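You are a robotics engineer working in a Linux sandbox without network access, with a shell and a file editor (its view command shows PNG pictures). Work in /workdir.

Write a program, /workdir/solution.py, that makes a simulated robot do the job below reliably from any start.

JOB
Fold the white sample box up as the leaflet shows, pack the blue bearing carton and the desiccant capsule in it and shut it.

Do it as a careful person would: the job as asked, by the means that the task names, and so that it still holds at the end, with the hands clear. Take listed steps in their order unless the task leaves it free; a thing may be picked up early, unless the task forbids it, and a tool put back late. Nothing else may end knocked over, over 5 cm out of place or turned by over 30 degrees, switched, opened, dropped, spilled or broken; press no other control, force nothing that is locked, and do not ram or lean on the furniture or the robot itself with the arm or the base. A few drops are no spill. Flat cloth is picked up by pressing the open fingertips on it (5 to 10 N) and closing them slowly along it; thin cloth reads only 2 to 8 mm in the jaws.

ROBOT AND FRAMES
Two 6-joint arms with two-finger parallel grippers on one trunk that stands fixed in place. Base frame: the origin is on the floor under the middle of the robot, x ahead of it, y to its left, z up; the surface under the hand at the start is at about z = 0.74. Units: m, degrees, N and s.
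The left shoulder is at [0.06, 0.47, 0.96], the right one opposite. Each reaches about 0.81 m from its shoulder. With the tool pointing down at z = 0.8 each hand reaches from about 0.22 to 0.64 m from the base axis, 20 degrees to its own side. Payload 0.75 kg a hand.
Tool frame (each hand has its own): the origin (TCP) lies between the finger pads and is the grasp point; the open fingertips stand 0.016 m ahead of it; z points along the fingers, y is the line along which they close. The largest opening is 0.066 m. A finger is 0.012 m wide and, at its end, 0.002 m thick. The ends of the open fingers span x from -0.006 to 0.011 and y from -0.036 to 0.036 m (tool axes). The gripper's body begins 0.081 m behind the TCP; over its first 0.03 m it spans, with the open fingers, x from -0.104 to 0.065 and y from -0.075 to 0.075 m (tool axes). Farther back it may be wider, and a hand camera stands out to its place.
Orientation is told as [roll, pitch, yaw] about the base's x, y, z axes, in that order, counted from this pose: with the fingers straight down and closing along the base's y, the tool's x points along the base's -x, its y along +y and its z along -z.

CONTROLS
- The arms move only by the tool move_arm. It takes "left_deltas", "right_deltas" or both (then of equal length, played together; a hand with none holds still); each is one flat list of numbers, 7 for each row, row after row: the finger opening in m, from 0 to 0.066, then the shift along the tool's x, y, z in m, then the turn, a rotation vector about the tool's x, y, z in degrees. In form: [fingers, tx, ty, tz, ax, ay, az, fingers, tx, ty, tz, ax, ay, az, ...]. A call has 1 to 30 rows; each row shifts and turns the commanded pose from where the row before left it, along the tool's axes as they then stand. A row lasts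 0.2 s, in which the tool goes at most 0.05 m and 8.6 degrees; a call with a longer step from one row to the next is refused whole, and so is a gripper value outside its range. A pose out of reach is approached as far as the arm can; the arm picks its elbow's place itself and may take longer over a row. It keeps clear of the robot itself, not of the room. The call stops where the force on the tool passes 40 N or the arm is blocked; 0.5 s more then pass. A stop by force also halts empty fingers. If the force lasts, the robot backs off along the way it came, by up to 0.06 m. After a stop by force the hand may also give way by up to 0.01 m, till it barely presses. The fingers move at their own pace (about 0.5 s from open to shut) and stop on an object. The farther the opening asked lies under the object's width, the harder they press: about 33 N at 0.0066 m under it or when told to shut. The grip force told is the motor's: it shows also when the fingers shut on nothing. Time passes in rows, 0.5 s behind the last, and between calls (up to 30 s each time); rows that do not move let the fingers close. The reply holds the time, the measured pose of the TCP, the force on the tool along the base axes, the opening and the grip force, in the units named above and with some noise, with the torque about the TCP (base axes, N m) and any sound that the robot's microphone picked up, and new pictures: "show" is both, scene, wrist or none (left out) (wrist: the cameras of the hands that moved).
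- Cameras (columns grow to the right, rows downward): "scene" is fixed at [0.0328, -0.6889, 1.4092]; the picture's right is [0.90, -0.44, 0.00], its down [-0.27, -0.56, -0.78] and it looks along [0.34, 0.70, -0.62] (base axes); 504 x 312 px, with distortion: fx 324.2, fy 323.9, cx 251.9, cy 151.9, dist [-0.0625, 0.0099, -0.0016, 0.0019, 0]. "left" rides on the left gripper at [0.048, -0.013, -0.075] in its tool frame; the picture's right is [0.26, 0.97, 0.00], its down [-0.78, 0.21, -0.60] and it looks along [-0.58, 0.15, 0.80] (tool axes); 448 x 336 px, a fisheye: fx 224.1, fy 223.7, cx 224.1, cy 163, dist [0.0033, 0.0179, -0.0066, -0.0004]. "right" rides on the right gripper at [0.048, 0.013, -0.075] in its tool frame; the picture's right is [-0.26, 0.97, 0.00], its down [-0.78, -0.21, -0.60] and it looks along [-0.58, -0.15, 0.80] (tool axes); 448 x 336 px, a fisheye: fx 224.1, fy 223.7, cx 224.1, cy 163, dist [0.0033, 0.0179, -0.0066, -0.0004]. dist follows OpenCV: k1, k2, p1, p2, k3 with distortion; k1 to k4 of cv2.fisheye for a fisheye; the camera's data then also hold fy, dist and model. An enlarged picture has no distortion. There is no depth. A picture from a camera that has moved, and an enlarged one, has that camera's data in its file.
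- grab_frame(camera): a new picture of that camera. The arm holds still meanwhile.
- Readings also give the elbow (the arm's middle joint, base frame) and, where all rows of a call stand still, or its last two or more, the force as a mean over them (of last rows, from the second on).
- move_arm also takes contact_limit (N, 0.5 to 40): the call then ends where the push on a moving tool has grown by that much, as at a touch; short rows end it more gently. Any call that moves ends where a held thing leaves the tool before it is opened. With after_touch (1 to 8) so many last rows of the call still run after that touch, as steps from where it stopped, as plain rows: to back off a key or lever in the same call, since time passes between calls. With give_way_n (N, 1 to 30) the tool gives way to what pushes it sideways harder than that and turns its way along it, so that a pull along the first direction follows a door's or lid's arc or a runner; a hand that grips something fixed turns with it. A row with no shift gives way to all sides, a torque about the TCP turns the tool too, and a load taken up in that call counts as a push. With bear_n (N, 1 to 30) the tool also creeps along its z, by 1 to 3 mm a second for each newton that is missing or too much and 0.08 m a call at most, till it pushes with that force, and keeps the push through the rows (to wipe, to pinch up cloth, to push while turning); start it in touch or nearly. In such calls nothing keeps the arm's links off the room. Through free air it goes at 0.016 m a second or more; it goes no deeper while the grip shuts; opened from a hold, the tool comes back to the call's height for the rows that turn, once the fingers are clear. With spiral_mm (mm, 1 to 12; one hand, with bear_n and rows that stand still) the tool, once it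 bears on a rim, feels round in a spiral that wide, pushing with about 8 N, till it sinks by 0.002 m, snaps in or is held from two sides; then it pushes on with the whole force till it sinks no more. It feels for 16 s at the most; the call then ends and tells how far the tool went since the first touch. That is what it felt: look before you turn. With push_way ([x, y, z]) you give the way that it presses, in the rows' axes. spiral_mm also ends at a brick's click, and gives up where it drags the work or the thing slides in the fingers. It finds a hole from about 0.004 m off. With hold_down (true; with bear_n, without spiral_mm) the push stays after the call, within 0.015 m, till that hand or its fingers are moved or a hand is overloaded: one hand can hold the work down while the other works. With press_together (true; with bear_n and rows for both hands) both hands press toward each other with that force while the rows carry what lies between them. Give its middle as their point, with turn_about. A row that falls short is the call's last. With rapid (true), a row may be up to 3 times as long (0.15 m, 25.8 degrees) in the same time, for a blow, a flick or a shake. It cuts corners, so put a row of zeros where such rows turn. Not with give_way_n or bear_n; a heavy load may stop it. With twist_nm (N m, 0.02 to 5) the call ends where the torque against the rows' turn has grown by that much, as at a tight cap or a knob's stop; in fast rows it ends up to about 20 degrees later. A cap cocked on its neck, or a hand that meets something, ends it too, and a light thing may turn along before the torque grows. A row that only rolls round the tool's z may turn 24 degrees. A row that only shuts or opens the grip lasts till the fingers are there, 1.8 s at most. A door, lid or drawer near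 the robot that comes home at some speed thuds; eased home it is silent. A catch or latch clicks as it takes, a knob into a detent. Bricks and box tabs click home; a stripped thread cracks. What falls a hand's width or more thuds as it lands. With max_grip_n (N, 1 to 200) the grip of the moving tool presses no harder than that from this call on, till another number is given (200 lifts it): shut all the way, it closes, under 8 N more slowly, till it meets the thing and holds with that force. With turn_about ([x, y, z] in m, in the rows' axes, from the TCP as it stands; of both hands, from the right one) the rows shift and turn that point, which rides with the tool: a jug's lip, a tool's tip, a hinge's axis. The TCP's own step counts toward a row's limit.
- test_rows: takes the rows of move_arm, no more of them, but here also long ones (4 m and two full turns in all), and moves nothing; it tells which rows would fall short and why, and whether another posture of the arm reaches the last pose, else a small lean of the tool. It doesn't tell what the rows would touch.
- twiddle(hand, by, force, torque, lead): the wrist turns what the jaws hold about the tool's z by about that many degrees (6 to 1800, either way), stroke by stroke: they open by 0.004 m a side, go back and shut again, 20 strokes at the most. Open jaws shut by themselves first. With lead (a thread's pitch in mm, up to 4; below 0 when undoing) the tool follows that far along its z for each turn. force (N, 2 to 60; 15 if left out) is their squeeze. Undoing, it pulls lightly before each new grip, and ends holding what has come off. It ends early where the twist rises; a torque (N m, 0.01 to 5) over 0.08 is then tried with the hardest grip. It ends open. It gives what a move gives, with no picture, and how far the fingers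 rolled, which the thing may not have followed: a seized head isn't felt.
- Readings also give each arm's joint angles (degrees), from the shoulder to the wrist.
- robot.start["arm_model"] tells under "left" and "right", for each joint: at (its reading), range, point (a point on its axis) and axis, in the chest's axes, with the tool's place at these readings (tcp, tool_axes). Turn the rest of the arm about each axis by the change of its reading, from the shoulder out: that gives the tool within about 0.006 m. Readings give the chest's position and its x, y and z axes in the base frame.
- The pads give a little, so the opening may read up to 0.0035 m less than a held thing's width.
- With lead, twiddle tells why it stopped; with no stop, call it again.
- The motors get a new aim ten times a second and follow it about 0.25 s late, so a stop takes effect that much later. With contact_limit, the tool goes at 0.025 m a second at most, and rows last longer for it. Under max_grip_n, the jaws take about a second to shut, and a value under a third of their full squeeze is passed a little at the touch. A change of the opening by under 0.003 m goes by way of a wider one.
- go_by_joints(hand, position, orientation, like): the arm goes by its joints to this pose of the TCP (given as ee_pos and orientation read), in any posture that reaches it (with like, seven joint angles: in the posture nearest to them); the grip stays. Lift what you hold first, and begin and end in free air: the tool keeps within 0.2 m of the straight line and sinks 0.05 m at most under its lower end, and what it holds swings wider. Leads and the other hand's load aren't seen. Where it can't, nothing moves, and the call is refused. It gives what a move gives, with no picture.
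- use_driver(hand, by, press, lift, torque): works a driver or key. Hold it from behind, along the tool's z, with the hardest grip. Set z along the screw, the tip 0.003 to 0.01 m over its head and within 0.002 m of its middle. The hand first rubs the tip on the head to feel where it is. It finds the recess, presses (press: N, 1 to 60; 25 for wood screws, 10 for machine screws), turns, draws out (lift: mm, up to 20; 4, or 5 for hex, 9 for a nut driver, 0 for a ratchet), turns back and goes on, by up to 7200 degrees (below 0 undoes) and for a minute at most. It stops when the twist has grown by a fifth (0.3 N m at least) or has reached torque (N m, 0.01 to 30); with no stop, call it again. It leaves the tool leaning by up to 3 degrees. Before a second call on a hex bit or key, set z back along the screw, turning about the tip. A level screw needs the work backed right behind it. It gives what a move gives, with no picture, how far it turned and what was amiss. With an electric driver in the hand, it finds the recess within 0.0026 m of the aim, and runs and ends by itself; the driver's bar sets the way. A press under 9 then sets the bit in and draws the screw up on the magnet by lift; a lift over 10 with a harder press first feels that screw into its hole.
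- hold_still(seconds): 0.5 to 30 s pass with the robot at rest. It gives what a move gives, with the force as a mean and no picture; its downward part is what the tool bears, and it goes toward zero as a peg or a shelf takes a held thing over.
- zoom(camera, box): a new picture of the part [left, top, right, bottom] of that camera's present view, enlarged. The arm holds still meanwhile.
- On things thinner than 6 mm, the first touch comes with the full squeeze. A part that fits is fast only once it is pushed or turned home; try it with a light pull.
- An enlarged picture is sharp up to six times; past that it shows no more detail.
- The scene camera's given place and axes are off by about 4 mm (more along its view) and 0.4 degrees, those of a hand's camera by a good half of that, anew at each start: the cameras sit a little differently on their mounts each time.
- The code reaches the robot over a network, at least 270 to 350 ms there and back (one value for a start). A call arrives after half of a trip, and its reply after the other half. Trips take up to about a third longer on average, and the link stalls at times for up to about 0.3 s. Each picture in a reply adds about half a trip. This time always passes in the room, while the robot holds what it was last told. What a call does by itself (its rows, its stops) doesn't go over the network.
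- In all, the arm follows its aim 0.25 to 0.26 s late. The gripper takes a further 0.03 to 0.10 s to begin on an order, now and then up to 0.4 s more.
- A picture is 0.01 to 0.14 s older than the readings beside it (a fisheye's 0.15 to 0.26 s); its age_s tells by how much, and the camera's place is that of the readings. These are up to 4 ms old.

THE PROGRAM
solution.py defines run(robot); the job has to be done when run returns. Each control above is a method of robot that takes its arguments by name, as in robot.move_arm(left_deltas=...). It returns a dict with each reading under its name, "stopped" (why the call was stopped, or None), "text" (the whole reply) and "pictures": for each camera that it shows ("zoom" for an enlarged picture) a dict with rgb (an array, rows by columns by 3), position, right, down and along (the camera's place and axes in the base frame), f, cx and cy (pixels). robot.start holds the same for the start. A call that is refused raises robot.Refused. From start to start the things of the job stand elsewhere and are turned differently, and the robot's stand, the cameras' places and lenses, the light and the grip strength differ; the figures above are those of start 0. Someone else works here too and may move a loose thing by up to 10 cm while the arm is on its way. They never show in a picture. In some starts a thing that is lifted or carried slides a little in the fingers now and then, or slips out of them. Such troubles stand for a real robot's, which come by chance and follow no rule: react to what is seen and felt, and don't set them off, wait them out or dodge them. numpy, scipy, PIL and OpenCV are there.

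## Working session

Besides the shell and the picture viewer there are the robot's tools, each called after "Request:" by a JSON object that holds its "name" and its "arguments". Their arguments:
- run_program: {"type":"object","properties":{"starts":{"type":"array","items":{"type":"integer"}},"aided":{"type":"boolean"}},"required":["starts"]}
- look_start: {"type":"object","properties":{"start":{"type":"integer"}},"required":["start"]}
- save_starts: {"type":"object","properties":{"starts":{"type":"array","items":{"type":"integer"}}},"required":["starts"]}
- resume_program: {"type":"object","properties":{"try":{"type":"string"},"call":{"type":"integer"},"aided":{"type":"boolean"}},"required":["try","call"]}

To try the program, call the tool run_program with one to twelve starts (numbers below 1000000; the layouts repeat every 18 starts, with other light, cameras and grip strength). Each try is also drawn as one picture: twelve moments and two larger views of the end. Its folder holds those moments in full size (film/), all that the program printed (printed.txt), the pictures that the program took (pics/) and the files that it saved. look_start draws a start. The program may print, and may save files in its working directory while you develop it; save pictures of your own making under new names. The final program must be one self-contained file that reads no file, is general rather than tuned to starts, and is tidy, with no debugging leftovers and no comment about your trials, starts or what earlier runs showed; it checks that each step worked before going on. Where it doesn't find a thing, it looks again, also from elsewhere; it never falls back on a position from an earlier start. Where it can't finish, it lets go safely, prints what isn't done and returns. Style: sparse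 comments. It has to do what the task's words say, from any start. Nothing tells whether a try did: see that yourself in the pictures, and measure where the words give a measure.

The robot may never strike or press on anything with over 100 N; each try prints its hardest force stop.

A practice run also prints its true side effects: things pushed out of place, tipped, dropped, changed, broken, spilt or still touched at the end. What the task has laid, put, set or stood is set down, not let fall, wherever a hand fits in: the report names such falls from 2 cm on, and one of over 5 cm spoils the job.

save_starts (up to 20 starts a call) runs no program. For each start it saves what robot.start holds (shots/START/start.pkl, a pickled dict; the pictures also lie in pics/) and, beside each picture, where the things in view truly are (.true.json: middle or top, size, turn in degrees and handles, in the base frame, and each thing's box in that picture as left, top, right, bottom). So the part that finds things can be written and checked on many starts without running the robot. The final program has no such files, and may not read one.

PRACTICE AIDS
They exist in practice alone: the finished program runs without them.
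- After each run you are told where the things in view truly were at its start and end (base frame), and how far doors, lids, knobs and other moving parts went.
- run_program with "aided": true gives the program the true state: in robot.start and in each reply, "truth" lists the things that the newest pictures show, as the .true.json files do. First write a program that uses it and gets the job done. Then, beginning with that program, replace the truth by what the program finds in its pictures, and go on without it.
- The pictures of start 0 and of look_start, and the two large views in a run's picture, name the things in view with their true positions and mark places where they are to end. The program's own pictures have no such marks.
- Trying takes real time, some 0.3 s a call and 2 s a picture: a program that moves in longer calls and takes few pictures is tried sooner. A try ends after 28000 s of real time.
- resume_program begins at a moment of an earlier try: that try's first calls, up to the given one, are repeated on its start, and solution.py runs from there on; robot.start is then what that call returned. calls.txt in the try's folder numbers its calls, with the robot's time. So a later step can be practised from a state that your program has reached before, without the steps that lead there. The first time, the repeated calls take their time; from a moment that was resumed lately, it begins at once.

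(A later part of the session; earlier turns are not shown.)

Request:
{"name": "run_program", "arguments": {"starts": [10,533,534], "aided": true}}

```text
start 10: the program ran to its end; ended at 1095 s after 427 calls; force stops 0; side effects: none; picture: runs/099_start10/film.png
truly, at the start (base frame, m): white sample box middle [0.42, -0.074, 0.741], turned -180.0 degrees; blue bearing carton middle [0.415, 0.257, 0.75], turned 99.0 degrees; white sample box inside top [0.42, -0.075, 0.743], turned -180.0 degrees; desiccant capsule middle [0.535, 0.115, 0.75], turned -140.0 degrees; white sample box right side middle [0.318, -0.074, 0.741], turned to -0.0 degrees (shut 90.0, open 0.0); white sample box inner wall middle [0.419, 0.088, 0.741], turned to 0.0 degrees (shut 90.0, open 0.0); white sample box right back ear middle [0.319, -0.18, 0.741], turned to 0.0 degrees (shut 90.0, open 0.0); white sample box wall top middle [0.419, 0.061, 0.741], turned to -0.0 degrees (shut 90.0, open 0.0); white sample box back wall middle [0.42, -0.18, 0.741], turned to -0.0 degrees (shut 90.0, open 0.0); white sample box front wall middle [0.419, 0.033, 0.741], turned to -0.0 degrees (shut 90.0, open 0.0); white sample box right front ear middle [0.318, 0.033, 0.741], turned to -0.0 degrees (shut 90.0, open 0.0); white sample box right lid wing middle [0.33, -0.285, 0.741], turned to 0.0 degrees (shut 90.0, open 0.0); white sample box left front ear middle [0.52, 0.034, 0.741], turned to -0.0 degrees (shut 90.0, open 0.0); white sample box lid middle [0.421, -0.281, 0.741], turned to 0.0 degrees (shut 90.0, open 0.0); white sample box left side middle [0.521, -0.073, 0.741], turned to -0.0 degrees (shut 90.0, open 0.0); white sample box left back ear middle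 [0.521, -0.179, 0.741], turned to 0.0 degrees (shut 90.0, open 0.0)
truly, at the end (base frame, m): white sample box middle [0.358, -0.081, 0.741], turned -179.0 degrees; white sample box inside top [0.358, -0.082, 0.743], turned -179.0 degrees; white sample box back wall middle [0.36, -0.163, 0.766], turned to 87.5 degrees (shut 90.0, open 0.0); white sample box lid middle [0.359, -0.088, 0.79], turned to 92.5 degrees (shut 90.0, open 0.0); white sample box right lid wing middle [0.287, -0.086, 0.772], turned to 92.9 degrees (shut 90.0, open 0.0); white sample box right side middle [0.282, -0.082, 0.766], turned to 89.2 degrees (shut 90.0, open 0.0); white sample box left side middle [0.435, -0.079, 0.766], turned to 89.2 degrees (shut 90.0, open 0.0); white sample box wall top middle [0.356, -0.002, 0.791], turned to 88.5 degrees (shut 90.0, open 0.0); white sample box lid flap middle [0.357, -0.01, 0.77], turned to 87.2 degrees (shut 90.0, open 0.0); white sample box right front ear middle [0.309, -0.003, 0.766], turned to 89.6 degrees (shut 90.0, open 0.0); white sample box front wall middle [0.356, 0.001, 0.766], turned to 89.4 degrees (shut 90.0, open 0.0); white sample box inner wall middle [0.357, -0.006, 0.766], turned to 90.7 degrees (shut 90.0, open 0.0)
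truly, parts that move: white sample box right side turns from 90 (shut) to 0 (open) degrees: -0 at the start, -0.1 to 160.1 on the way, 89.2 at the end; white sample box inner wall turns from 90 (shut) to 0 (open) degrees: 0 at the start, 0 to 110 on the way, 90.7 at the end; white sample box right back ear turns from 90 (shut) to 0 (open) degrees: 0 at the start, -73.9 to 171.9 on the way, 89.4 at the end; white sample box wall top turns from 90 (shut) to 0 (open) degrees: -0 at the start, -0.4 to 97.8 on the way, 88.5 at the end; white sample box back wall turns from 90 (shut) to 0 (open) degrees: -0 at the start, -0 to 90.5 on the way, 87.5 at the end; white sample box front wall turns from 90 (shut) to 0 (open) degrees: -0 at the start, -0.1 to 90.5 on the way, 89.4 at the end; white sample box right front ear turns from 90 (shut) to 0 (open) degrees: -0 at the start, -73.9 to 168.7 on the way, 89.6 at the end; white sample box right lid wing turns from 90 (shut) to 0 (open) degrees: 0 at the start, 0 to 172 on the way, 92.9 at the end
trying to move the capsule aside: the capsule is not where it was
   ## heard click, click
DONE

start 533: the program ran to its end; ended at 1081 s after 420 calls; force stops 0; side effects: none; picture: runs/099_start533/film.png
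truly, at the start (base frame, m): white sample box middle [0.308, -0.089, 0.741], turned 149.0 degrees; blue bearing carton middle [0.284, 0.296, 0.75], turned -74.0 degrees; white sample box inside top [0.307, -0.091, 0.743], turned 149.0 degrees; desiccant capsule middle [0.35, 0.212, 0.75], turned 27.0 degrees; white sample box left side middle [0.395, -0.141, 0.741], turned to -0.0 degrees (shut 90.0, open 0.0); white sample box front wall middle [0.363, 0.002, 0.741], turned to -0.0 degrees (shut 90.0, open 0.0); white sample box left front ear middle [0.45, -0.049, 0.741], turned to -0.0 degrees (shut 90.0, open 0.0); white sample box wall top middle [0.377, 0.026, 0.741], turned to -0.0 degrees (shut 90.0, open 0.0); white sample box back wall middle [0.254, -0.18, 0.741], turned to -0.0 degrees (shut 90.0, open 0.0); white sample box right side middle [0.221, -0.037, 0.741], turned to -0.0 degrees (shut 90.0, open 0.0); white sample box left back ear middle [0.341, -0.232, 0.741], turned to 0.0 degrees (shut 90.0, open 0.0); leaflet middle [0.589, -0.087, 0.873], turned -91.0 degrees; white sample box inner wall middle [0.391, 0.049, 0.741], turned to 0.0 degrees (shut 90.0, open 0.0); white sample box right front ear middle [0.277, 0.055, 0.741], turned to -0.0 degrees (shut 90.0, open 0.0); white sample box right back ear middle [0.167, -0.128, 0.741], turned to 0.0 degrees (shut 90.0, open 0.0); white sample box lid middle [0.202, -0.267, 0.741], turned to 0.0 degrees (shut 90.0, open 0.0)
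truly, at the end (base frame, m): white sample box middle [0.363, -0.068, 0.741], turned -175.0 degrees; white sample box inside top [0.364, -0.07, 0.743], turned -175.0 degrees; white sample box right back ear middle [0.321, -0.15, 0.766], turned to 89.4 degrees (shut 90.0, open 0.0); white sample box back wall middle [0.37, -0.151, 0.766], turned to 87.4 degrees (shut 90.0, open 0.0); white sample box lid middle [0.364, -0.075, 0.79], turned to 92.7 degrees (shut 90.0, open 0.0); white sample box right lid wing middle [0.291, -0.078, 0.771], turned to 88.2 degrees (shut 90.0, open 0.0); white sample box right side middle [0.287, -0.074, 0.766], turned to 89.3 degrees (shut 90.0, open 0.0); white sample box left side middle [0.44, -0.062, 0.766], turned to 89.3 degrees (shut 90.0, open 0.0); white sample box wall top middle [0.357, 0.01, 0.791], turned to 89.7 degrees (shut 90.0, open 0.0); white sample box lid flap middle [0.358, 0.002, 0.77], turned to 86.9 degrees (shut 90.0, open 0.0); white sample box right front ear middle [0.31, 0.006, 0.766], turned to 89.6 degrees (shut 90.0, open 0.0); white sample box front wall middle [0.357, 0.014, 0.766], turned to 89.4 degrees (shut 90.0, open 0.0); white sample box inner wall middle [0.357, 0.006, 0.766], turned to 89.4 degrees (shut 90.0, open 0.0); leaflet middle [0.595, -0.086, 0.873], turned -89.0 degrees
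truly, parts that move: white sample box left side turns from 90 (shut) to 0 (open) degrees: -0 at the start, -0 to 148.6 on the way, 89.3 at the end; white sample box front wall turns from 90 (shut) to 0 (open) degrees: -0 at the start, -0.2 to 90.7 on the way, 89.4 at the end; white sample box left front ear turns from 90 (shut) to 0 (open) degrees: -0 at the start, -33.2 to 155.2 on the way, 89.6 at the end; white sample box wall top turns from 90 (shut) to 0 (open) degrees: -0 at the start, -0.5 to 99.1 on the way, 89.7 at the end; white sample box back wall turns from 90 (shut) to 0 (open) degrees: -0 at the start, -0 to 90.5 on the way, 87.4 at the end; white sample box right side turns from 90 (shut) to 0 (open) degrees: -0 at the start, -0.1 to 159.3 on the way, 89.3 at the end; white sample box left back ear turns from 90 (shut) to 0 (open) degrees: 0 at the start, -33.2 to 166.5 on the way, 89.4 at the end; white sample box inner wall turns from 90 (shut) to 0 (open) degrees: 0 at the start, 0 to 104.2 on the way, 89.4 at the end
trying to move the capsule aside: the capsule is not where it was
   ## heard click, click
DONE

start 534: the program ran to its end; ended at 1037 s after 413 calls; force stops 0; side effects: none; picture: runs/099_start534/film.png
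truly, at the start (base frame, m): white sample box middle [0.367, -0.054, 0.741], turned 149.0 degrees; blue bearing carton middle [0.301, 0.276, 0.75], turned -140.0 degrees; white sample box inside top [0.366, -0.055, 0.743], turned 149.0 degrees; desiccant capsule middle [0.316, 0.385, 0.75], turned 101.0 degrees; white sample box right side middle [0.28, -0.002, 0.741], turned to -0.0 degrees (shut 90.0, open 0.0); white sample box right front ear middle [0.335, 0.09, 0.741], turned to -0.0 degrees (shut 90.0, open 0.0); white sample box right back ear middle [0.226, -0.092, 0.741], turned to 0.0 degrees (shut 90.0, open 0.0); white sample box front wall middle [0.421, 0.037, 0.741], turned to -0.0 degrees (shut 90.0, open 0.0); white sample box wall top middle [0.436, 0.061, 0.741], turned to -0.0 degrees (shut 90.0, open 0.0); white sample box back wall middle [0.312, -0.145, 0.741], turned to -0.0 degrees (shut 90.0, open 0.0); white sample box inner wall middle [0.45, 0.085, 0.741], turned to 0.0 degrees (shut 90.0, open 0.0); white sample box left side middle [0.453, -0.106, 0.741], turned to -0.0 degrees (shut 90.0, open 0.0); white sample box left front ear middle [0.509, -0.014, 0.741], turned to -0.0 degrees (shut 90.0, open 0.0); white sample box right lid wing middle [0.18, -0.187, 0.741], turned to 0.0 degrees (shut 90.0, open 0.0); white sample box left back ear middle [0.399, -0.196, 0.741], turned to 0.0 degrees (shut 90.0, open 0.0); white sample box lid middle [0.26, -0.231, 0.741], turned to 0.0 degrees (shut 90.0, open 0.0)
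truly, at the end (base frame, m): white sample box middle [0.362, -0.074, 0.741], turned -177.0 degrees; white sample box inside top [0.362, -0.075, 0.743], turned -177.0 degrees; white sample box right back ear middle [0.317, -0.155, 0.766], turned to 89.4 degrees (shut 90.0, open 0.0); white sample box back wall middle [0.367, -0.156, 0.766], turned to 87.4 degrees (shut 90.0, open 0.0); white sample box lid middle [0.362, -0.081, 0.79], turned to 92.6 degrees (shut 90.0, open 0.0); white sample box right lid wing middle [0.291, -0.082, 0.771], turned to 91.6 degrees (shut 90.0, open 0.0); white sample box right side middle [0.285, -0.078, 0.766], turned to 89.2 degrees (shut 90.0, open 0.0); white sample box left side middle [0.438, -0.069, 0.766], turned to 89.2 degrees (shut 90.0, open 0.0); white sample box wall top middle [0.357, 0.005, 0.791], turned to 88.3 degrees (shut 90.0, open 0.0); white sample box front wall middle [0.357, 0.008, 0.766], turned to 89.4 degrees (shut 90.0, open 0.0); white sample box right front ear middle [0.31, 0.002, 0.766], turned to 89.6 degrees (shut 90.0, open 0.0); white sample box lid flap middle [0.358, -0.004, 0.77], turned to 87.0 degrees (shut 90.0, open 0.0); white sample box inner wall middle [0.357, 0.001, 0.767], turned to 90.9 degrees (shut 90.0, open 0.0); leaflet middle [0.672, -0.133, 0.873], turned -106.0 degrees
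truly, parts that move: white sample box right side turns from 90 (shut) to 0 (open) degrees: -0 at the start, -0.1 to 159.7 on the way, 89.2 at the end; white sample box right front ear turns from 90 (shut) to 0 (open) degrees: -0 at the start, -72 to 172 on the way, 89.6 at the end; white sample box right back ear turns from 90 (shut) to 0 (open) degrees: 0 at the start, -71.9 to 171.3 on the way, 89.4 at the end; white sample box front wall turns from 90 (shut) to 0 (open) degrees: -0 at the start, -0.1 to 90.8 on the way, 89.4 at the end; white sample box wall top turns from 90 (shut) to 0 (open) degrees: -0 at the start, -0.5 to 98.2 on the way, 88.3 at the end; white sample box back wall turns from 90 (shut) to 0 (open) degrees: -0 at the start, -0 to 90.5 on the way, 87.4 at the end; white sample box inner wall turns from 90 (shut) to 0 (open) degrees: 0 at the start, 0 to 110.4 on the way, 90.9 at the end; white sample box left side turns from 90 (shut) to 0 (open) degrees: -0 at the start, -0 to 148.4 on the way, 89.2 at the end
   ## heard click, click
trying to pack the carton: the carton is not square in the fingers
DONE
```

```bash
cd /workdir; python3 my/brief.py 3 | cut -c1-600; grep -h span runs/096*/log.txt
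```

```text
== 099_start534 survey 36 clear 49 place 100 sides 177 front_ears 206 front 238 rolled 259 back_ears 283 back 299 lid 349 packed 394 shut 411
   repeats: {'slide the box into place': 6, 'straighten the far side': 2, 'pack the carton': 2} | worst 3 mm, q>=0.31
   offset -8... 12 | 95^sight False | offset -7... 12 | 257:fFE:10 | STOP flatten_wing[309 lost | STOP carry[357 lost
   far=84 near=85 F=26 T=51 I=19 B=21 L=12 Fl=52 fW=92 nW=93 END T=88 I=91 B=87 L=93 Fl=87 fW=91 nW=92
== 099_start533 survey 36 clear 71 place 136 sides 218 front_ears 247 front 273 rolled 293 back_ears 308 back 324 lid 370 packed 401 shut 418
   repeats: {'move the capsule aside': 2, 'slide the box into place': 6} | worst 3 mm, q>=0.32
   offset -4... 12 | offset -4... 12 | 146:U
   far=84 near=85 F=26 T=52 I=18 B=20 L=13 Fl=52 fW=92? nW=88 END T=90 I=89 B=87 L=93 Fl=87 fW=91 nW=88
== 099_start10 survey 33 clear 43 place 90 sides 222 front_ears 251 front 277 rolled 298 back_ears 313 back 329 lid 375 packed 408 shut 425
   repeats: {'slide the box into place': 6, 'crease the near side': 3} | worst 3 mm, q>=0.28
   offset 3.2.. 11 | offset 4.3.. 12 | 100:U | 118:U | 136:U | 193:nW:8 | 198:nW:10 | 296:nW:6 | 305:nW:7 | 311:nW:8 | 319:nW:7 | 341:nW:7
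   far=84 near=86 F=26 T=48 I=19 B=19 L=12 Fl=54 fW=93? nW=94 END T=88 I=91 B=88 L=92 Fl=87 fW=92 nW=93grep: runs/096*/log.txt: No such file or directory
```

```bash
cd /workdir && grep -h span runs/099*/log.txt; awk '/CHECKPOINT place/{f=1} f' runs/099_start10/log.txt | grep -v "^go>\|look>go" | cut -c1-190 | head -48
```

```text
^span 0.249 [0.2, 0.22, 0.13]
^span 0.249 [0.2, 0.21, 0.13]
^span 0.205 [0.31, 0.24, 0.38]
^span 0.205 [0.34, 0.24, 0.38]
^span 0.205 [0.41, 0.31, 0.33]
^span 0.205 [0.41, 0.31, 0.33]
CHECKPOINT place call 90
crease_side>go [91|179s] box 0.369 -0.071 z0.742 0.0 tilt0  |l [-73 339 203] e[0 0 3] g66 F[ 6 -6 -1] |r*[98 -8 13] e[-1 -3 -5] g66 F[3 2 4] 
hold>go [92|183s] box 0.369 -0.071 z0.742 0.0 tilt0  |l*[-108  21  17] e[-2 1 -1] g0 F[ 2 -4 4] |r [97 -8 12] e[-2 -3 -7] g66 F[-0 1 3] 
crease_side>hold [93|185s] box 0.370 -0.072 z0.742 0.0 tilt0  |l*[-107  21  3] e[-1 1 0] g0 F[-3 4 26] |r [96 -8 10] e[-2 -3 -8] g66 F[-2 -2 2] 
sides_up>crease_side [94|187s] box 0.370 -0.072 z0.742 0.0 tilt0  |l [-107  21  3] e[-1 1 0] g0 F[-3 4 26] |r*[94 -8 4] e[ 2 -3 0] g66 F[21 12 1] 
sides_up>crease_side [95|189s] box 0.370 -0.072 z0.742 0.0 tilt0  |l*[-108  21  3] e[-2 1 0] g0 F[-6 3 27] |r*[93 -8 4] e[ 1 -3 1] g66 F[18 2 -1] 
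sides_up>crease_side [96|194s] box 0.360 -0.074 z0.777 -0.6 tilt28 F=3 B=8 L=3 far=9 near=28 |l [-108  21  3] e[-2 1 0] g0 F[-6 -1 26] |r*[ 65 -11 105] e[ 2 -6 -0] g66 F[22 7 2] 
sides_up>crease_side [97|198s] box 0.369 -0.074 z0.745 -0.6 tilt3 near=2 |l*[-108  21  4] e[-2 1 1] g0 F[-4 4 24] |r*[98 -7 35] e[-2 -2 -8] g66 F[-0 -0 -7] 
sides_up>crease_side [98|200s] box 0.369 -0.068 z0.741 -1.1 tilt0 near=7 |l*[-108  23  21] e[-2 3 -7] g0 F[ 6 -11 -8] |r [99 -6 37] e[-1 -1 -6] g66 F[-1 -0 -7] 
^err -2 1 0  q0.43 UNSURE
^err -1 1 0  q0.42
^after crease the near side
crease_side>go [109|225s] box 0.369 -0.068 z0.741 -1.1 tilt0 near=7 nW=1? |l [-37 77 189] e[ 1 -0 -1] g66 F[-6 7 -0] |r*[98 -7 15] e[-0 -1 -4] g66 F[3 2 3] 
hold>go [110|228s] box 0.369 -0.068 z0.741 -1.1 tilt0 near=7 nW=1? |l*[-108  19  17] e[-2 -1 -1] g0 F[ 2 -3 4] |r [98 -7 14] e[-0 -2 -5] g66 F[1 1 3] 
crease_side>hold [111|230s] box 0.369 -0.068 z0.747 -1.1 tilt4 B=1 near=4 nW=1? |l*[-107  19  3] e[-1 -1 0] g0 F[-2 -2 20] |r [98 -7 13] e[-1 -2 -6] g66 F[1 0 3] 
sides_up>crease_side [112|232s] box 0.369 -0.068 z0.744 -1.1 tilt2 near=2 nW=1? |l [-107  19  3] e[-1 -1 0] g0 F[-3 -1 20] |r*[93 -6 4] e[ 1 -1 0] g66 F[24 15 -3] 
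sides_up>crease_side [113|234s] box 0.368 -0.068 z0.744 -1.1 tilt2 near=2 nW=1? |l*[-107  19  3] e[-1 -1 0] g0 F[-4 -6 23] |r*[92 -7 4] e[ 0 -2 1] g66 F[21 5 -1] 
sides_up>crease_side [114|239s] box 0.357 -0.069 z0.780 -1.9 tilt30 F=3 B=9 L=4 far=7 near=30 nW=1? |l [-108  19  3] e[-2 -1 0] g0 F[-5 -5 22] |r*[ 62 -9 105] e[-1 -4 -1] g66 F[23 10 1] 
sides_up>crease_side [115|243s] box 0.366 -0.069 z0.750 -1.7 tilt7 F=2 B=1 far=1 near=7 nW=1? |l*[-108  19  4] e[-2 -1 1] g0 F[-5 2 20] |r*[99 -7 37] e[-1 -2 -6] g66 F[ 3 4 -6] 
sides_up>crease_side [116|245s] box 0.367 -0.063 z0.742 -2.5 tilt0 far=1 near=9 nW=1? |l*[-108  23  23] e[-2 3 -5] g0 F[ 5 -8 -7] |r [100 -7 38] e[-1 -2 -5] g66 F[ 4 3 -6] 
^err -1 1 0  q0.42 UNSURE
^err -1 1 0  q0.40
^after crease the near side
crease_side>go [127|270s] box 0.367 -0.063 z0.742 -2.5 tilt0 far=1 near=9 nW=1? |l [-38 71 190] e[ 0 0 -0] g66 F[-7 6 -1] |r*[97 -6 17] e[-1 -1 -1] g66 F[3 4 4] 
hold>go [128|274s] box 0.367 -0.063 z0.742 -2.5 tilt0 far=1 near=9 nW=1? |l*[-107  19  19] e[-1 -1 1] g0 F[ 2 -3 4] |r [97 -6 16] e[-2 -1 -3] g66 F[3 2 4] 
crease_side>hold [129|276s] box 0.368 -0.064 z0.749 -2.5 tilt6 B=2 far=1 near=6 nW=1? |l*[-105  19  4] e[ 1 -1 1] g0 F[-4 0 20] |r [96 -7 15] e[-2 -1 -3] g66 F[2 0 4] 
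sides_up>crease_side [130|278s] box 0.368 -0.064 z0.744 -2.9 tilt2 far=1 near=2 nW=1? |l [-105  19  3] e[ 1 -1 0] g0 F[-3 0 21] |r*[94 -7 4] e[ 1 -2 0] g66 F[22 14 -0] 
sides_up>crease_side [131|279s] box 0.367 -0.064 z0.745 -2.9 tilt2 near=2 nW=1? |l*[-105  19  3] e[ 1 -1 0] g0 F[-9 2 22] |r*[93 -8 5] e[ 0 -3 2] g66 F[14 -1 -0] 
sides_up>crease_side [132|284s] box 0.355 -0.064 z0.782 -3.4 tilt32 F=3 B=9 L=4 far=6 near=32 nW=1? |l [-106  19  3] e[-0 -1 0] g0 F[-9 3 21] |r*[ 58 -7 103] e[-5 -2 -2] g66 F[20 6 0] 
sides_up>crease_side [133|289s] box 0.365 -0.065 z0.753 -3.5 tilt8 F=2 B=2 L=1 far=1 near=8 nW=1? |l*[-106  19  3] e[-0 -1 0] g0 F[-6 5 21] |r*[99 -7 36] e[-2 -2 -7] g66 F[-0 -0 -8] 
sides_up>crease_side [134|290s] box 0.366 -0.058 z0.742 -3.5 tilt0 far=1 near=10 nW=1? |l*[-108  23  22] e[-2 3 -6] g0 F[ 5 -8 -7] |r [99 -7 37] e[-1 -2 -6] g66 F[ 2 1 -7] 
^err -1 0 0  q0.38 UNSURE
^err -1 0 0  q0.37
^after crease the near side
drag>go [145|316s] box 0.366 -0.058 z0.742 -3.5 tilt0 far=1 near=10 nW=1 |l*[ 0 140 19] e[0 0 1] g0 F[ 2 -2 4] |r [ -27 -104 189] e[ 1 0 -1] g66 F[-6 -3 -1] 
drag>go [146|319s] box 0.366 -0.058 z0.742 -3.5 tilt0 far=1 near=10? nW=1 |l [ 0 141 18] e[ 0 1 -0] g0 F[-1 2 3] |r*[  1 -105  18] e[ 1 -0 0] g0 F[2 2 4] 
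slide>drag [147|321s] box 0.366 -0.058 z0.741 -3.5 tilt0 far=1 near=10? nW=1 |l*[ -2 144  3] e[-2 4 0] g0 F[-4 5 17] |r*[  1 -106  3] e[ 1 -1 -0] g0 F[-0 -1 14] 
slide>drag [148|322s] box 0.367 -0.069 z0.741 -4.0 tilt0 far=1 near=10? nW=1 |l*[ 1 133  3] e[ 9 11 0] g0 F[-5 11 14] |r*[  2 -117  3] e[-5 5 0] g0 F[ 7 10 1] 
slide>drag [149|324s] box 0.368 -0.077 z0.741 -2.9 tilt0 far=1 near=10? nW=1 |l*[ -0 125  3] e[13 13 0] g0 F[-3 10 15] |r*[  6 -126  3] e[-5 5 0] g0 F[ 7 11 1] 
slide>drag [150|326s] box 0.368 -0.079 z0.742 -2.3 tilt0 far=1 near=10? nW=1 |l*[ -1 122  3] e[13 13 0] g0 F[-4 12 14] |r*[  7 -130  3] e[-5 4 0] g0 F[ 5 9 -0] 
slide>drag [151|328s] box 0.367 -0.078 z0.741 -2.3 tilt0 far=1 near=10? nW=1 |l*[ -4 125 30] e[-2 3 -3] g0 F[-0 -0 -8] |r*[  5 -130  33] e[-2 0 0] g0 F[ 2  1 -10] 
^err -2 1 0  q0.39
^after slide the box into place
crease_side>go [157|344s] box 0.367 -0.078 z0.741 -2.3 tilt0 far=1 near=10 nW=1? |l [-108 113 161] e[ 1 -1 1] g66 F[-1 1 1] |r*[98 -6 16] e[-0 -1 -3] g66 F[3 4 4] 
hold>go [158|347s] box 0.367 -0.078 z0.741 -2.3 tilt0 far=1 near=10 nW=1? |l*[-22 27 18] e[0 2 0] g0 F[-8 9 6] |r [98 -7 14] e[-1 -2 -4] g66 F[2 1 4] 
crease_side>hold [159|349s] box 0.367 -0.078 z0.741 -2.3 tilt0 far=1 near=10 nW=1? |l*[-20 26  2] e[ 2 1 -1] g0 F[-1 1 22] |r [97 -7 14] e[-1 -2 -5] g66 F[0 0 4] 
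sides_up>crease_side [160|351s] box 0.367 -0.078 z0.741 -2.3 tilt0 far=1 near=10 nW=1? |l [-20 26  2] e[ 2 1 -1] g0 F[-1 2 23] |r*[94 -6 4] e[ 2 -1 0] g66 F[22 14 -2] 
sides_up>crease_side [161|353s] box 0.366 -0.079 z0.741 -2.9 tilt0 far=1 near=10 nW=1? |l*[-21 25  2] e[ 1 -0 -1] g0 F[-13  6 26] |r*[93 -9 5] e[ 1 -3 2] g66 F[28 6 -3] 
```

View /workdir/runs/099_start533/film.png

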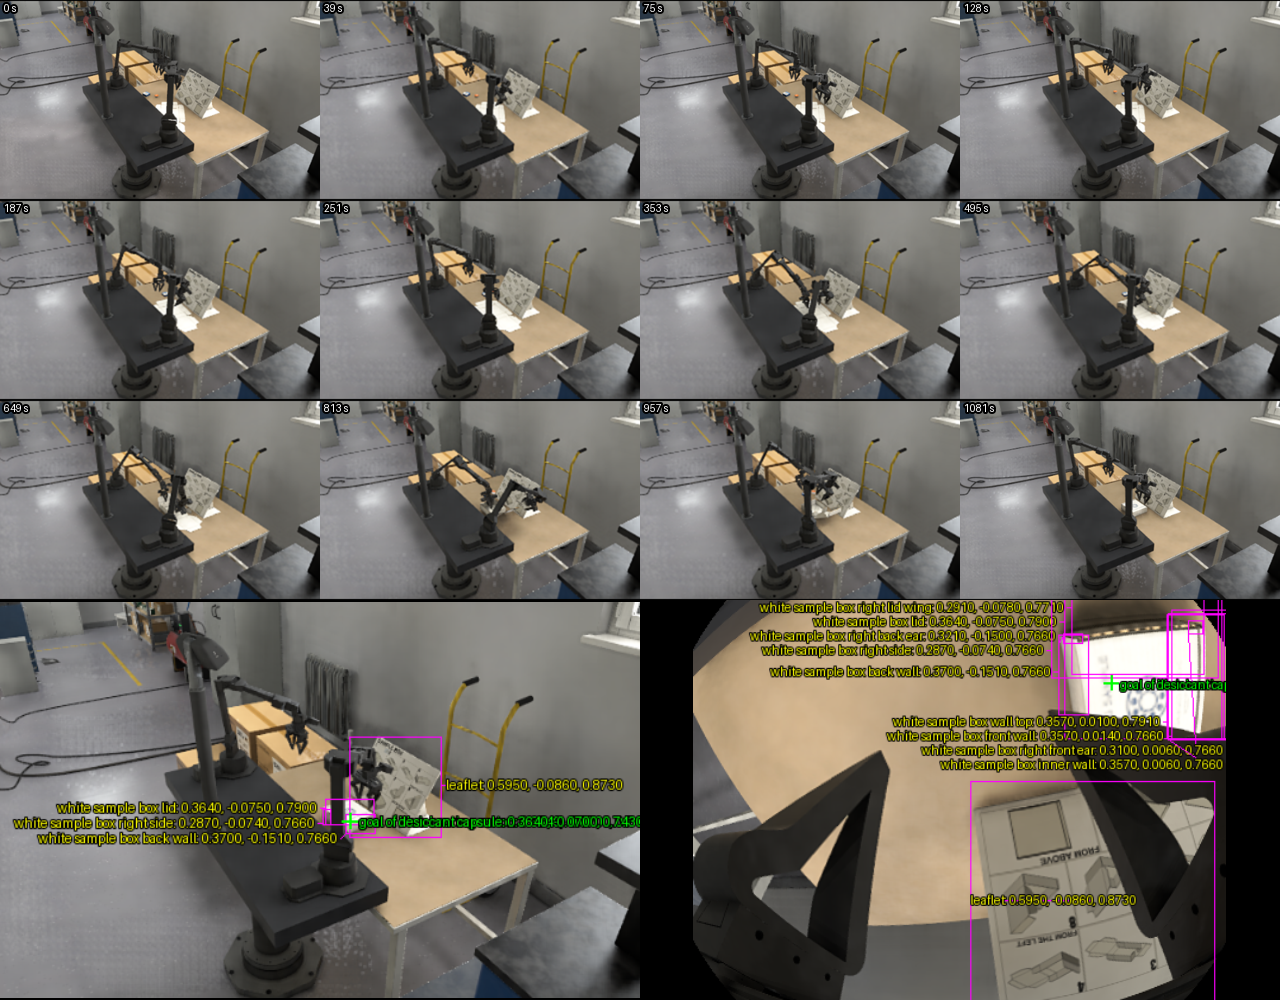

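Request:
{"name": "run_program", "arguments": {"starts": [557,508,513,556,537], "aided": true}}

```text
start 557: the program ran to its end; ended at 962 s after 381 calls; force stops 0; side effects: none; picture: runs/100_start557/film.png
truly, at the start (base frame, m): white sample box middle [0.396, 0.01, 0.741], turned -165.0 degrees; blue bearing carton middle [0.44, 0.274, 0.75], turned 77.0 degrees; white sample box inside top [0.397, 0.008, 0.743], turned -165.0 degrees; desiccant capsule middle [0.388, 0.353, 0.75], turned 138.0 degrees; white sample box inner wall middle [0.354, 0.166, 0.741], turned to 0.0 degrees (shut 90.0, open 0.0); white sample box right side middle [0.299, -0.017, 0.741], turned to -0.0 degrees (shut 90.0, open 0.0); white sample box wall top middle [0.361, 0.139, 0.741], turned to -0.0 degrees (shut 90.0, open 0.0); white sample box right front ear middle [0.27, 0.087, 0.741], turned to -0.0 degrees (shut 90.0, open 0.0); white sample box right back ear middle [0.327, -0.119, 0.741], turned to 0.0 degrees (shut 90.0, open 0.0); white sample box front wall middle [0.368, 0.112, 0.741], turned to -0.0 degrees (shut 90.0, open 0.0); white sample box back wall middle [0.424, -0.093, 0.741], turned to -0.0 degrees (shut 90.0, open 0.0); white sample box left front ear middle [0.465, 0.14, 0.741], turned to -0.0 degrees (shut 90.0, open 0.0); white sample box left side middle [0.494, 0.036, 0.741], turned to -0.0 degrees (shut 90.0, open 0.0); white sample box right lid wing middle [0.364, -0.217, 0.741], turned to 0.0 degrees (shut 90.0, open 0.0); white sample box left back ear middle [0.521, -0.066, 0.741], turned to 0.0 degrees (shut 90.0, open 0.0); white sample box lid middle [0.451, -0.19, 0.741], turned to 0.0 degrees (shut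 90.0, open 0.0)
truly, at the end (base frame, m): white sample box middle [0.356, -0.074, 0.741], turned -177.0 degrees; white sample box inside top [0.356, -0.076, 0.743], turned -177.0 degrees; white sample box right back ear middle [0.31, -0.155, 0.766], turned to 89.4 degrees (shut 90.0, open 0.0); white sample box back wall middle [0.36, -0.157, 0.766], turned to 87.4 degrees (shut 90.0, open 0.0); white sample box lid middle [0.356, -0.081, 0.79], turned to 92.9 degrees (shut 90.0, open 0.0); white sample box right lid wing middle [0.285, -0.081, 0.771], turned to 90.5 degrees (shut 90.0, open 0.0); white sample box right side middle [0.279, -0.078, 0.766], turned to 89.3 degrees (shut 90.0, open 0.0); white sample box left side middle [0.433, -0.071, 0.766], turned to 89.3 degrees (shut 90.0, open 0.0); white sample box wall top middle [0.353, 0.004, 0.791], turned to 89.9 degrees (shut 90.0, open 0.0); white sample box lid flap middle [0.353, -0.004, 0.769], turned to 86.7 degrees (shut 90.0, open 0.0); white sample box right front ear middle [0.305, 0.002, 0.766], turned to 89.6 degrees (shut 90.0, open 0.0); white sample box front wall middle [0.352, 0.008, 0.766], turned to 89.4 degrees (shut 90.0, open 0.0); white sample box inner wall middle [0.353, 0.001, 0.766], turned to 89.3 degrees (shut 90.0, open 0.0)
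truly, parts that move: white sample box inner wall turns from 90 (shut) to 0 (open) degrees: 0 at the start, 0 to 109.7 on the way, 89.3 at the end; white sample box right side turns from 90 (shut) to 0 (open) degrees: -0 at the start, -0 to 159.9 on the way, 89.3 at the end; white sample box wall top turns from 90 (shut) to 0 (open) degrees: -0 at the start, -0.5 to 97.1 on the way, 89.9 at the end; white sample box right front ear turns from 90 (shut) to 0 (open) degrees: -0 at the start, -72.6 to 171.3 on the way, 89.6 at the end; white sample box right back ear turns from 90 (shut) to 0 (open) degrees: 0 at the start, -72.6 to 170.2 on the way, 89.4 at the end; white sample box front wall turns from 90 (shut) to 0 (open) degrees: -0 at the start, -0.1 to 90.6 on the way, 89.4 at the end; white sample box back wall turns from 90 (shut) to 0 (open) degrees: -0 at the start, -0 to 90.5 on the way, 87.4 at the end; white sample box left front ear turns from 90 (shut) to 0 (open) degrees: -0 at the start, -36 to 160.5 on the way, 89.6 at the end
   ## heard click, click
DONE

start 508: the program ran to its end; ended at 1039 s after 411 calls; force stops 0; side effects: none; picture: runs/100_start508/film.png
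truly, at the start (base frame, m): white sample box middle [0.359, -0.254, 0.741], turned 152.0 degrees; blue bearing carton middle [0.365, 0.045, 0.75], turned -134.0 degrees; white sample box inside top [0.358, -0.256, 0.743], turned 152.0 degrees; desiccant capsule middle [0.511, 0.023, 0.75], turned -44.0 degrees; white sample box left back ear middle [0.398, -0.395, 0.741], turned to 0.0 degrees (shut 90.0, open 0.0); white sample box left lid wing middle [0.34, -0.483, 0.741], turned to 0.0 degrees (shut 90.0, open 0.0); white sample box left side middle [0.448, -0.302, 0.741], turned to -0.0 degrees (shut 90.0, open 0.0); white sample box back wall middle [0.309, -0.348, 0.741], turned to -0.0 degrees (shut 90.0, open 0.0); white sample box lid middle [0.261, -0.437, 0.741], turned to 0.0 degrees (shut 90.0, open 0.0); white sample box lid flap middle [0.216, -0.522, 0.741], turned to 0.0 degrees (shut 90.0, open 0.0); white sample box right back ear middle [0.22, -0.3, 0.741], turned to 0.0 degrees (shut 90.0, open 0.0); white sample box right lid wing middle [0.18, -0.397, 0.741], turned to 0.0 degrees (shut 90.0, open 0.0); white sample box left front ear middle [0.499, -0.207, 0.741], turned to -0.0 degrees (shut 90.0, open 0.0); white sample box right side middle [0.27, -0.207, 0.741], turned to -0.0 degrees (shut 90.0, open 0.0); white sample box front wall middle [0.409, -0.161, 0.741], turned to -0.0 degrees (shut 90.0, open 0.0); white sample box wall top middle [0.422, -0.136, 0.741], turned to -0.0 degrees (shut 90.0, open 0.0)
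truly, at the end (base frame, m): white sample box middle [0.36, -0.08, 0.741], turned -180.0 degrees; white sample box inside top [0.36, -0.082, 0.743], turned -180.0 degrees; white sample box right back ear middle [0.311, -0.159, 0.766], turned to 89.4 degrees (shut 90.0, open 0.0); white sample box back wall middle [0.36, -0.163, 0.766], turned to 87.4 degrees (shut 90.0, open 0.0); white sample box lid middle [0.36, -0.087, 0.79], turned to 92.8 degrees (shut 90.0, open 0.0); white sample box right lid wing middle [0.287, -0.085, 0.771], turned to 88.7 degrees (shut 90.0, open 0.0); white sample box right side middle [0.283, -0.081, 0.766], turned to 89.3 degrees (shut 90.0, open 0.0); white sample box left side middle [0.436, -0.08, 0.766], turned to 89.3 degrees (shut 90.0, open 0.0); white sample box wall top middle [0.359, -0.002, 0.791], turned to 89.8 degrees (shut 90.0, open 0.0); white sample box lid flap middle [0.359, -0.01, 0.77], turned to 86.8 degrees (shut 90.0, open 0.0); white sample box right front ear middle [0.312, -0.002, 0.766], turned to 89.6 degrees (shut 90.0, open 0.0); white sample box inner wall middle [0.359, -0.005, 0.766], turned to 89.3 degrees (shut 90.0, open 0.0); white sample box front wall middle [0.359, 0.002, 0.766], turned to 89.4 degrees (shut 90.0, open 0.0); leaflet middle [0.736, -0.228, 0.873], turned -90.0 degrees
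truly, parts that move: white sample box left back ear turns from 90 (shut) to 0 (open) degrees: 0 at the start, -34.3 to 169.2 on the way, 89.4 at the end; white sample box left lid wing turns from 90 (shut) to 0 (open) degrees: 0 at the start, 0 to 172 on the way, 92.1 at the end; white sample box left side turns from 90 (shut) to 0 (open) degrees: -0 at the start, -0 to 148.9 on the way, 89.3 at the end; white sample box back wall turns from 90 (shut) to 0 (open) degrees: -0 at the start, -0 to 90.5 on the way, 87.4 at the end; white sample box lid turns from 90 (shut) to 0 (open) degrees: 0 at the start, -0.3 to 92.9 on the way, 92.8 at the end; white sample box lid flap turns from 90 (shut) to 0 (open) degrees: 0 at the start, -19.8 to 111.8 on the way, 86.8 at the end; white sample box right back ear turns from 90 (shut) to 0 (open) degrees: 0 at the start, -73.1 to 170.5 on the way, 89.4 at the end; white sample box right lid wing turns from 90 (shut) to 0 (open) degrees: 0 at the start, 0 to 167.8 on the way, 88.7 at the end
   ## heard click, click
trying to pack the carton: the carton is not square in the fingers
DONE

start 513: the program ran to its end; ended at 1198 s after 471 calls; force stops 0; side effects: none; picture: runs/100_start513/film.png
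truly, at the start (base frame, m): white sample box middle [0.366, -0.135, 0.741], turned 160.0 degrees; blue bearing carton middle [0.373, 0.156, 0.75], turned 111.0 degrees; white sample box inside top [0.365, -0.137, 0.743], turned 160.0 degrees; desiccant capsule middle [0.474, 0.181, 0.75], turned -137.0 degrees; white sample box inner wall middle [0.421, 0.017, 0.741], turned to 0.0 degrees (shut 90.0, open 0.0); white sample box wall top middle [0.412, -0.009, 0.741], turned to -0.0 degrees (shut 90.0, open 0.0); white sample box right front ear middle [0.308, 0.0, 0.741], turned to -0.0 degrees (shut 90.0, open 0.0); white sample box front wall middle [0.402, -0.035, 0.741], turned to -0.0 degrees (shut 90.0, open 0.0); white sample box right side middle [0.271, -0.1, 0.741], turned to -0.0 degrees (shut 90.0, open 0.0); white sample box back wall middle [0.329, -0.235, 0.741], turned to -0.0 degrees (shut 90.0, open 0.0); white sample box right back ear middle [0.235, -0.2, 0.741], turned to 0.0 degrees (shut 90.0, open 0.0); white sample box left side middle [0.461, -0.17, 0.741], turned to -0.0 degrees (shut 90.0, open 0.0); white sample box left front ear middle [0.498, -0.069, 0.741], turned to -0.0 degrees (shut 90.0, open 0.0); white sample box left back ear middle [0.424, -0.269, 0.741], turned to 0.0 degrees (shut 90.0, open 0.0); white sample box lid middle [0.295, -0.33, 0.741], turned to 0.0 degrees (shut 90.0, open 0.0); white sample box right lid wing middle [0.208, -0.302, 0.741], turned to 0.0 degrees (shut 90.0, open 0.0)
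truly, at the end (base frame, m): white sample box middle [0.36, -0.075, 0.741], turned -179.0 degrees; white sample box inside top [0.36, -0.077, 0.743], turned -179.0 degrees; white sample box right back ear middle [0.312, -0.154, 0.766], turned to 89.4 degrees (shut 90.0, open 0.0); white sample box back wall middle [0.361, -0.158, 0.766], turned to 87.4 degrees (shut 90.0, open 0.0); white sample box lid middle [0.36, -0.082, 0.79], turned to 92.6 degrees (shut 90.0, open 0.0); white sample box right lid wing middle [0.288, -0.08, 0.772], turned to 91.8 degrees (shut 90.0, open 0.0); white sample box right side middle [0.283, -0.076, 0.766], turned to 89.2 degrees (shut 90.0, open 0.0); white sample box left side middle [0.437, -0.074, 0.766], turned to 89.2 degrees (shut 90.0, open 0.0); white sample box wall top middle [0.359, 0.003, 0.791], turned to 86.5 degrees (shut 90.0, open 0.0); white sample box lid flap middle [0.359, -0.005, 0.77], turned to 87.0 degrees (shut 90.0, open 0.0); white sample box right front ear middle [0.311, 0.002, 0.766], turned to 89.6 degrees (shut 90.0, open 0.0); white sample box front wall middle [0.358, 0.007, 0.766], turned to 89.4 degrees (shut 90.0, open 0.0); white sample box inner wall middle [0.359, -0.001, 0.767], turned to 92.7 degrees (shut 90.0, open 0.0); leaflet middle [0.647, -0.087, 0.873], turned -86.0 degrees
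truly, parts that move: white sample box inner wall turns from 90 (shut) to 0 (open) degrees: 0 at the start, -0.6 to 109.1 on the way, 92.7 at the end; white sample box wall top turns from 90 (shut) to 0 (open) degrees: -0 at the start, -0.4 to 101.2 on the way, 86.5 at the end; white sample box right front ear turns from 90 (shut) to 0 (open) degrees: -0 at the start, -66 to 171.9 on the way, 89.6 at the end; white sample box front wall turns from 90 (shut) to 0 (open) degrees: -0 at the start, -0.1 to 90.9 on the way, 89.4 at the end; white sample box right side turns from 90 (shut) to 0 (open) degrees: -0 at the start, -0.1 to 158.3 on the way, 89.2 at the end; white sample box back wall turns from 90 (shut) to 0 (open) degrees: -0 at the start, -0 to 90.5 on the way, 87.4 at the end; white sample box right back ear turns from 90 (shut) to 0 (open) degrees: 0 at the start, -65.9 to 170.7 on the way, 89.4 at the end; white sample box left side turns from 90 (shut) to 0 (open) degrees: -0 at the start, -0.1 to 149.5 on the way, 89.2 at the end
   ## heard click, click
DONE

start 556: the program ran to its end; ended at 834 s after 330 calls; force stops 0; side effects: none; picture: runs/100_start556/film.png
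truly, at the start (base frame, m): white sample box middle [0.397, -0.188, 0.741], turned 164.0 degrees; blue bearing carton middle [0.284, 0.148, 0.75], turned 122.0 degrees; white sample box inside top [0.397, -0.189, 0.743], turned 164.0 degrees; desiccant capsule middle [0.23, 0.255, 0.75], turned -20.0 degrees; white sample box front wall middle [0.427, -0.085, 0.741], turned to -0.0 degrees (shut 90.0, open 0.0); white sample box right side middle [0.3, -0.159, 0.741], turned to -0.0 degrees (shut 90.0, open 0.0); white sample box wall top middle [0.435, -0.059, 0.741], turned to -0.0 degrees (shut 90.0, open 0.0); white sample box right front ear middle [0.33, -0.056, 0.741], turned to -0.0 degrees (shut 90.0, open 0.0); white sample box inner wall middle [0.442, -0.032, 0.741], turned to 0.0 degrees (shut 90.0, open 0.0); white sample box left side middle [0.494, -0.216, 0.741], turned to -0.0 degrees (shut 90.0, open 0.0); white sample box left front ear middle [0.524, -0.113, 0.741], turned to -0.0 degrees (shut 90.0, open 0.0); white sample box back wall middle [0.368, -0.29, 0.741], turned to -0.0 degrees (shut 90.0, open 0.0); white sample box right back ear middle [0.271, -0.261, 0.741], turned to 0.0 degrees (shut 90.0, open 0.0); white sample box left back ear middle [0.465, -0.317, 0.741], turned to 0.0 degrees (shut 90.0, open 0.0); leaflet middle [0.67, -0.026, 0.873], turned -96.0 degrees; white sample box lid middle [0.339, -0.387, 0.741], turned to 0.0 degrees (shut 90.0, open 0.0)
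truly, at the end (base frame, m): white sample box middle [0.349, -0.075, 0.742], turned -179.0 degrees; blue bearing carton middle [0.435, 0.192, 0.75], turned -179.0 degrees; white sample box inside top [0.349, -0.076, 0.743], turned -179.0 degrees; desiccant capsule middle [0.23, 0.255, 0.75], turned -20.0 degrees; white sample box right back ear middle [0.257, -0.176, 0.766], turned to -37.8 degrees (shut 90.0, open 0.0); white sample box right lid wing middle [0.261, -0.286, 0.742], turned to 1.0 degrees (shut 90.0, open 0.0); white sample box lid middle [0.352, -0.282, 0.741], turned to 0.0 degrees (shut 90.0, open 0.0); white sample box back wall middle [0.351, -0.181, 0.741], turned to -0.0 degrees (shut 90.0, open 0.0); white sample box left back ear middle [0.4, -0.153, 0.766], turned to 88.4 degrees (shut 90.0, open 0.0); white sample box lid flap middle [0.353, -0.378, 0.742], turned to 0.0 degrees (shut 90.0, open 0.0); white sample box left lid wing middle [0.443, -0.284, 0.742], turned to 0.1 degrees (shut 90.0, open 0.0); white sample box right side middle [0.272, -0.075, 0.766], turned to 88.9 degrees (shut 90.0, open 0.0); white sample box left side middle [0.426, -0.074, 0.766], turned to 88.9 degrees (shut 90.0, open 0.0); white sample box wall top middle [0.348, 0.004, 0.791], turned to 84.4 degrees (shut 90.0, open 0.0); white sample box right front ear middle [0.301, 0.003, 0.767], turned to 89.6 degrees (shut 90.0, open 0.0); white sample box front wall middle [0.348, 0.007, 0.766], turned to 89.4 degrees (shut 90.0, open 0.0)
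truly, parts that move: white sample box front wall turns from 90 (shut) to 0 (open) degrees: -0 at the start, -0.1 to 90.9 on the way, 89.4 at the end; white sample box right side turns from 90 (shut) to 0 (open) degrees: -0 at the start, -0.1 to 161 on the way, 88.9 at the end; white sample box wall top turns from 90 (shut) to 0 (open) degrees: -0 at the start, -0.7 to 104.8 on the way, 84.4 at the end; white sample box right front ear turns from 90 (shut) to 0 (open) degrees: -0 at the start, -77.8 to 171.1 on the way, 89.6 at the end; white sample box inner wall turns from 90 (shut) to 0 (open) degrees: 0 at the start, -0.4 to 110 on the way, 94.8 at the end; white sample box left side turns from 90 (shut) to 0 (open) degrees: -0 at the start, -0 to 149 on the way, 88.9 at the end; white sample box left front ear turns from 90 (shut) to 0 (open) degrees: -0 at the start, -34.5 to 159.6 on the way, 89.6 at the end; white sample box back wall turns from 90 (shut) to 0 (open) degrees: -0 at the start, -0 to 9.5 on the way, -0 at the end
   ## heard click, click
trying to fold the near back ear: the right hand fell short
trying to fold the near back ear: the right hand fell short
trying to fold the near back ear: the right hand fell short
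trying to fold the near back ear: the right hand fell short
achieve:1640 < achieve:2118 < bend:1646 < ears_in:1817 < <lambda>:1893 < persist:1906 < whole:2127 < experiment:2133 < run:2027 Unfinished('fold the near back ear')

start 537: the program ran to its end; ended at 1110 s after 413 calls; force stops 0; side effects: none; picture: runs/100_start537/film.png
truly, at the start (base frame, m): white sample box middle [0.328, -0.04, 0.741], turned 143.0 degrees; blue bearing carton middle [0.45, 0.221, 0.75], turned 174.0 degrees; white sample box inside top [0.327, -0.042, 0.743], turned 143.0 degrees; desiccant capsule middle [0.543, 0.084, 0.75], turned -35.0 degrees; white sample box back wall middle [0.264, -0.125, 0.741], turned to -0.0 degrees (shut 90.0, open 0.0); white sample box right back ear middle [0.183, -0.064, 0.741], turned to 0.0 degrees (shut 90.0, open 0.0); white sample box right front ear middle [0.312, 0.106, 0.741], turned to -0.0 degrees (shut 90.0, open 0.0); white sample box left back ear middle [0.344, -0.186, 0.741], turned to 0.0 degrees (shut 90.0, open 0.0); white sample box lid middle [0.203, -0.206, 0.741], turned to -0.0 degrees (shut 90.0, open 0.0); white sample box right side middle [0.247, 0.021, 0.741], turned to 0.0 degrees (shut 90.0, open 0.0); white sample box inner wall middle [0.425, 0.089, 0.741], turned to -0.0 degrees (shut 90.0, open 0.0); white sample box left side middle [0.408, -0.101, 0.741], turned to -0.0 degrees (shut 90.0, open 0.0); white sample box right lid wing middle [0.128, -0.153, 0.741], turned to 0.0 degrees (shut 90.0, open 0.0); white sample box wall top middle [0.409, 0.067, 0.741], turned to -0.0 degrees (shut 90.0, open 0.0); white sample box left lid wing middle [0.273, -0.263, 0.741], turned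 to 0.0 degrees (shut 90.0, open 0.0); white sample box front wall middle [0.392, 0.044, 0.741], turned to -0.0 degrees (shut 90.0, open 0.0)
truly, at the end (base frame, m): white sample box middle [0.353, -0.07, 0.741], turned 178.0 degrees; white sample box inside top [0.353, -0.072, 0.743], turned 178.0 degrees; white sample box back wall middle [0.349, -0.153, 0.766], turned to 87.5 degrees (shut 90.0, open 0.0); white sample box lid middle [0.353, -0.077, 0.789], turned to 93.5 degrees (shut 90.0, open 0.0); white sample box right lid wing middle [0.282, -0.071, 0.77], turned to 93.2 degrees (shut 90.0, open 0.0); white sample box right side middle [0.276, -0.067, 0.766], turned to 89.4 degrees (shut 90.0, open 0.0); white sample box left side middle [0.43, -0.073, 0.766], turned to 89.4 degrees (shut 90.0, open 0.0); white sample box wall top middle [0.356, 0.008, 0.791], turned to 90.4 degrees (shut 90.0, open 0.0); white sample box right front ear middle [0.309, 0.01, 0.766], turned to 89.6 degrees (shut 90.0, open 0.0); white sample box front wall middle [0.356, 0.012, 0.766], turned to 89.4 degrees (shut 90.0, open 0.0); white sample box inner wall middle [0.356, 0.005, 0.766], turned to 88.9 degrees (shut 90.0, open 0.0); white sample box lid flap middle [0.356, 0.0, 0.768], turned to 86.0 degrees (shut 90.0, open 0.0); leaflet middle [0.652, -0.201, 0.873], turned -98.0 degrees
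truly, parts that move: white sample box back wall turns from 90 (shut) to 0 (open) degrees: -0 at the start, -0 to 90.5 on the way, 87.5 at the end; white sample box right back ear turns from 90 (shut) to 0 (open) degrees: 0 at the start, -77.8 to 170.5 on the way, 89.6 at the end; white sample box right front ear turns from 90 (shut) to 0 (open) degrees: -0 at the start, -77.8 to 171.2 on the way, 89.6 at the end; white sample box left back ear turns from 90 (shut) to 0 (open) degrees: 0 at the start, -35.3 to 168.2 on the way, 89.4 at the end; white sample box lid turns from 90 (shut) to 0 (open) degrees: -0 at the start, -0.3 to 93.5 on the way, 93.5 at the end; white sample box right side turns from 90 (shut) to 0 (open) degrees: 0 at the start, -0.1 to 161 on the way, 89.4 at the end; white sample box inner wall turns from 90 (shut) to 0 (open) degrees: -0 at the start, -0 to 109.4 on the way, 88.9 at the end; white sample box left side turns from 90 (shut) to 0 (open) degrees: -0 at the start, -0 to 149.2 on the way, 89.4 at the end
   ## heard click, click
DONE
```

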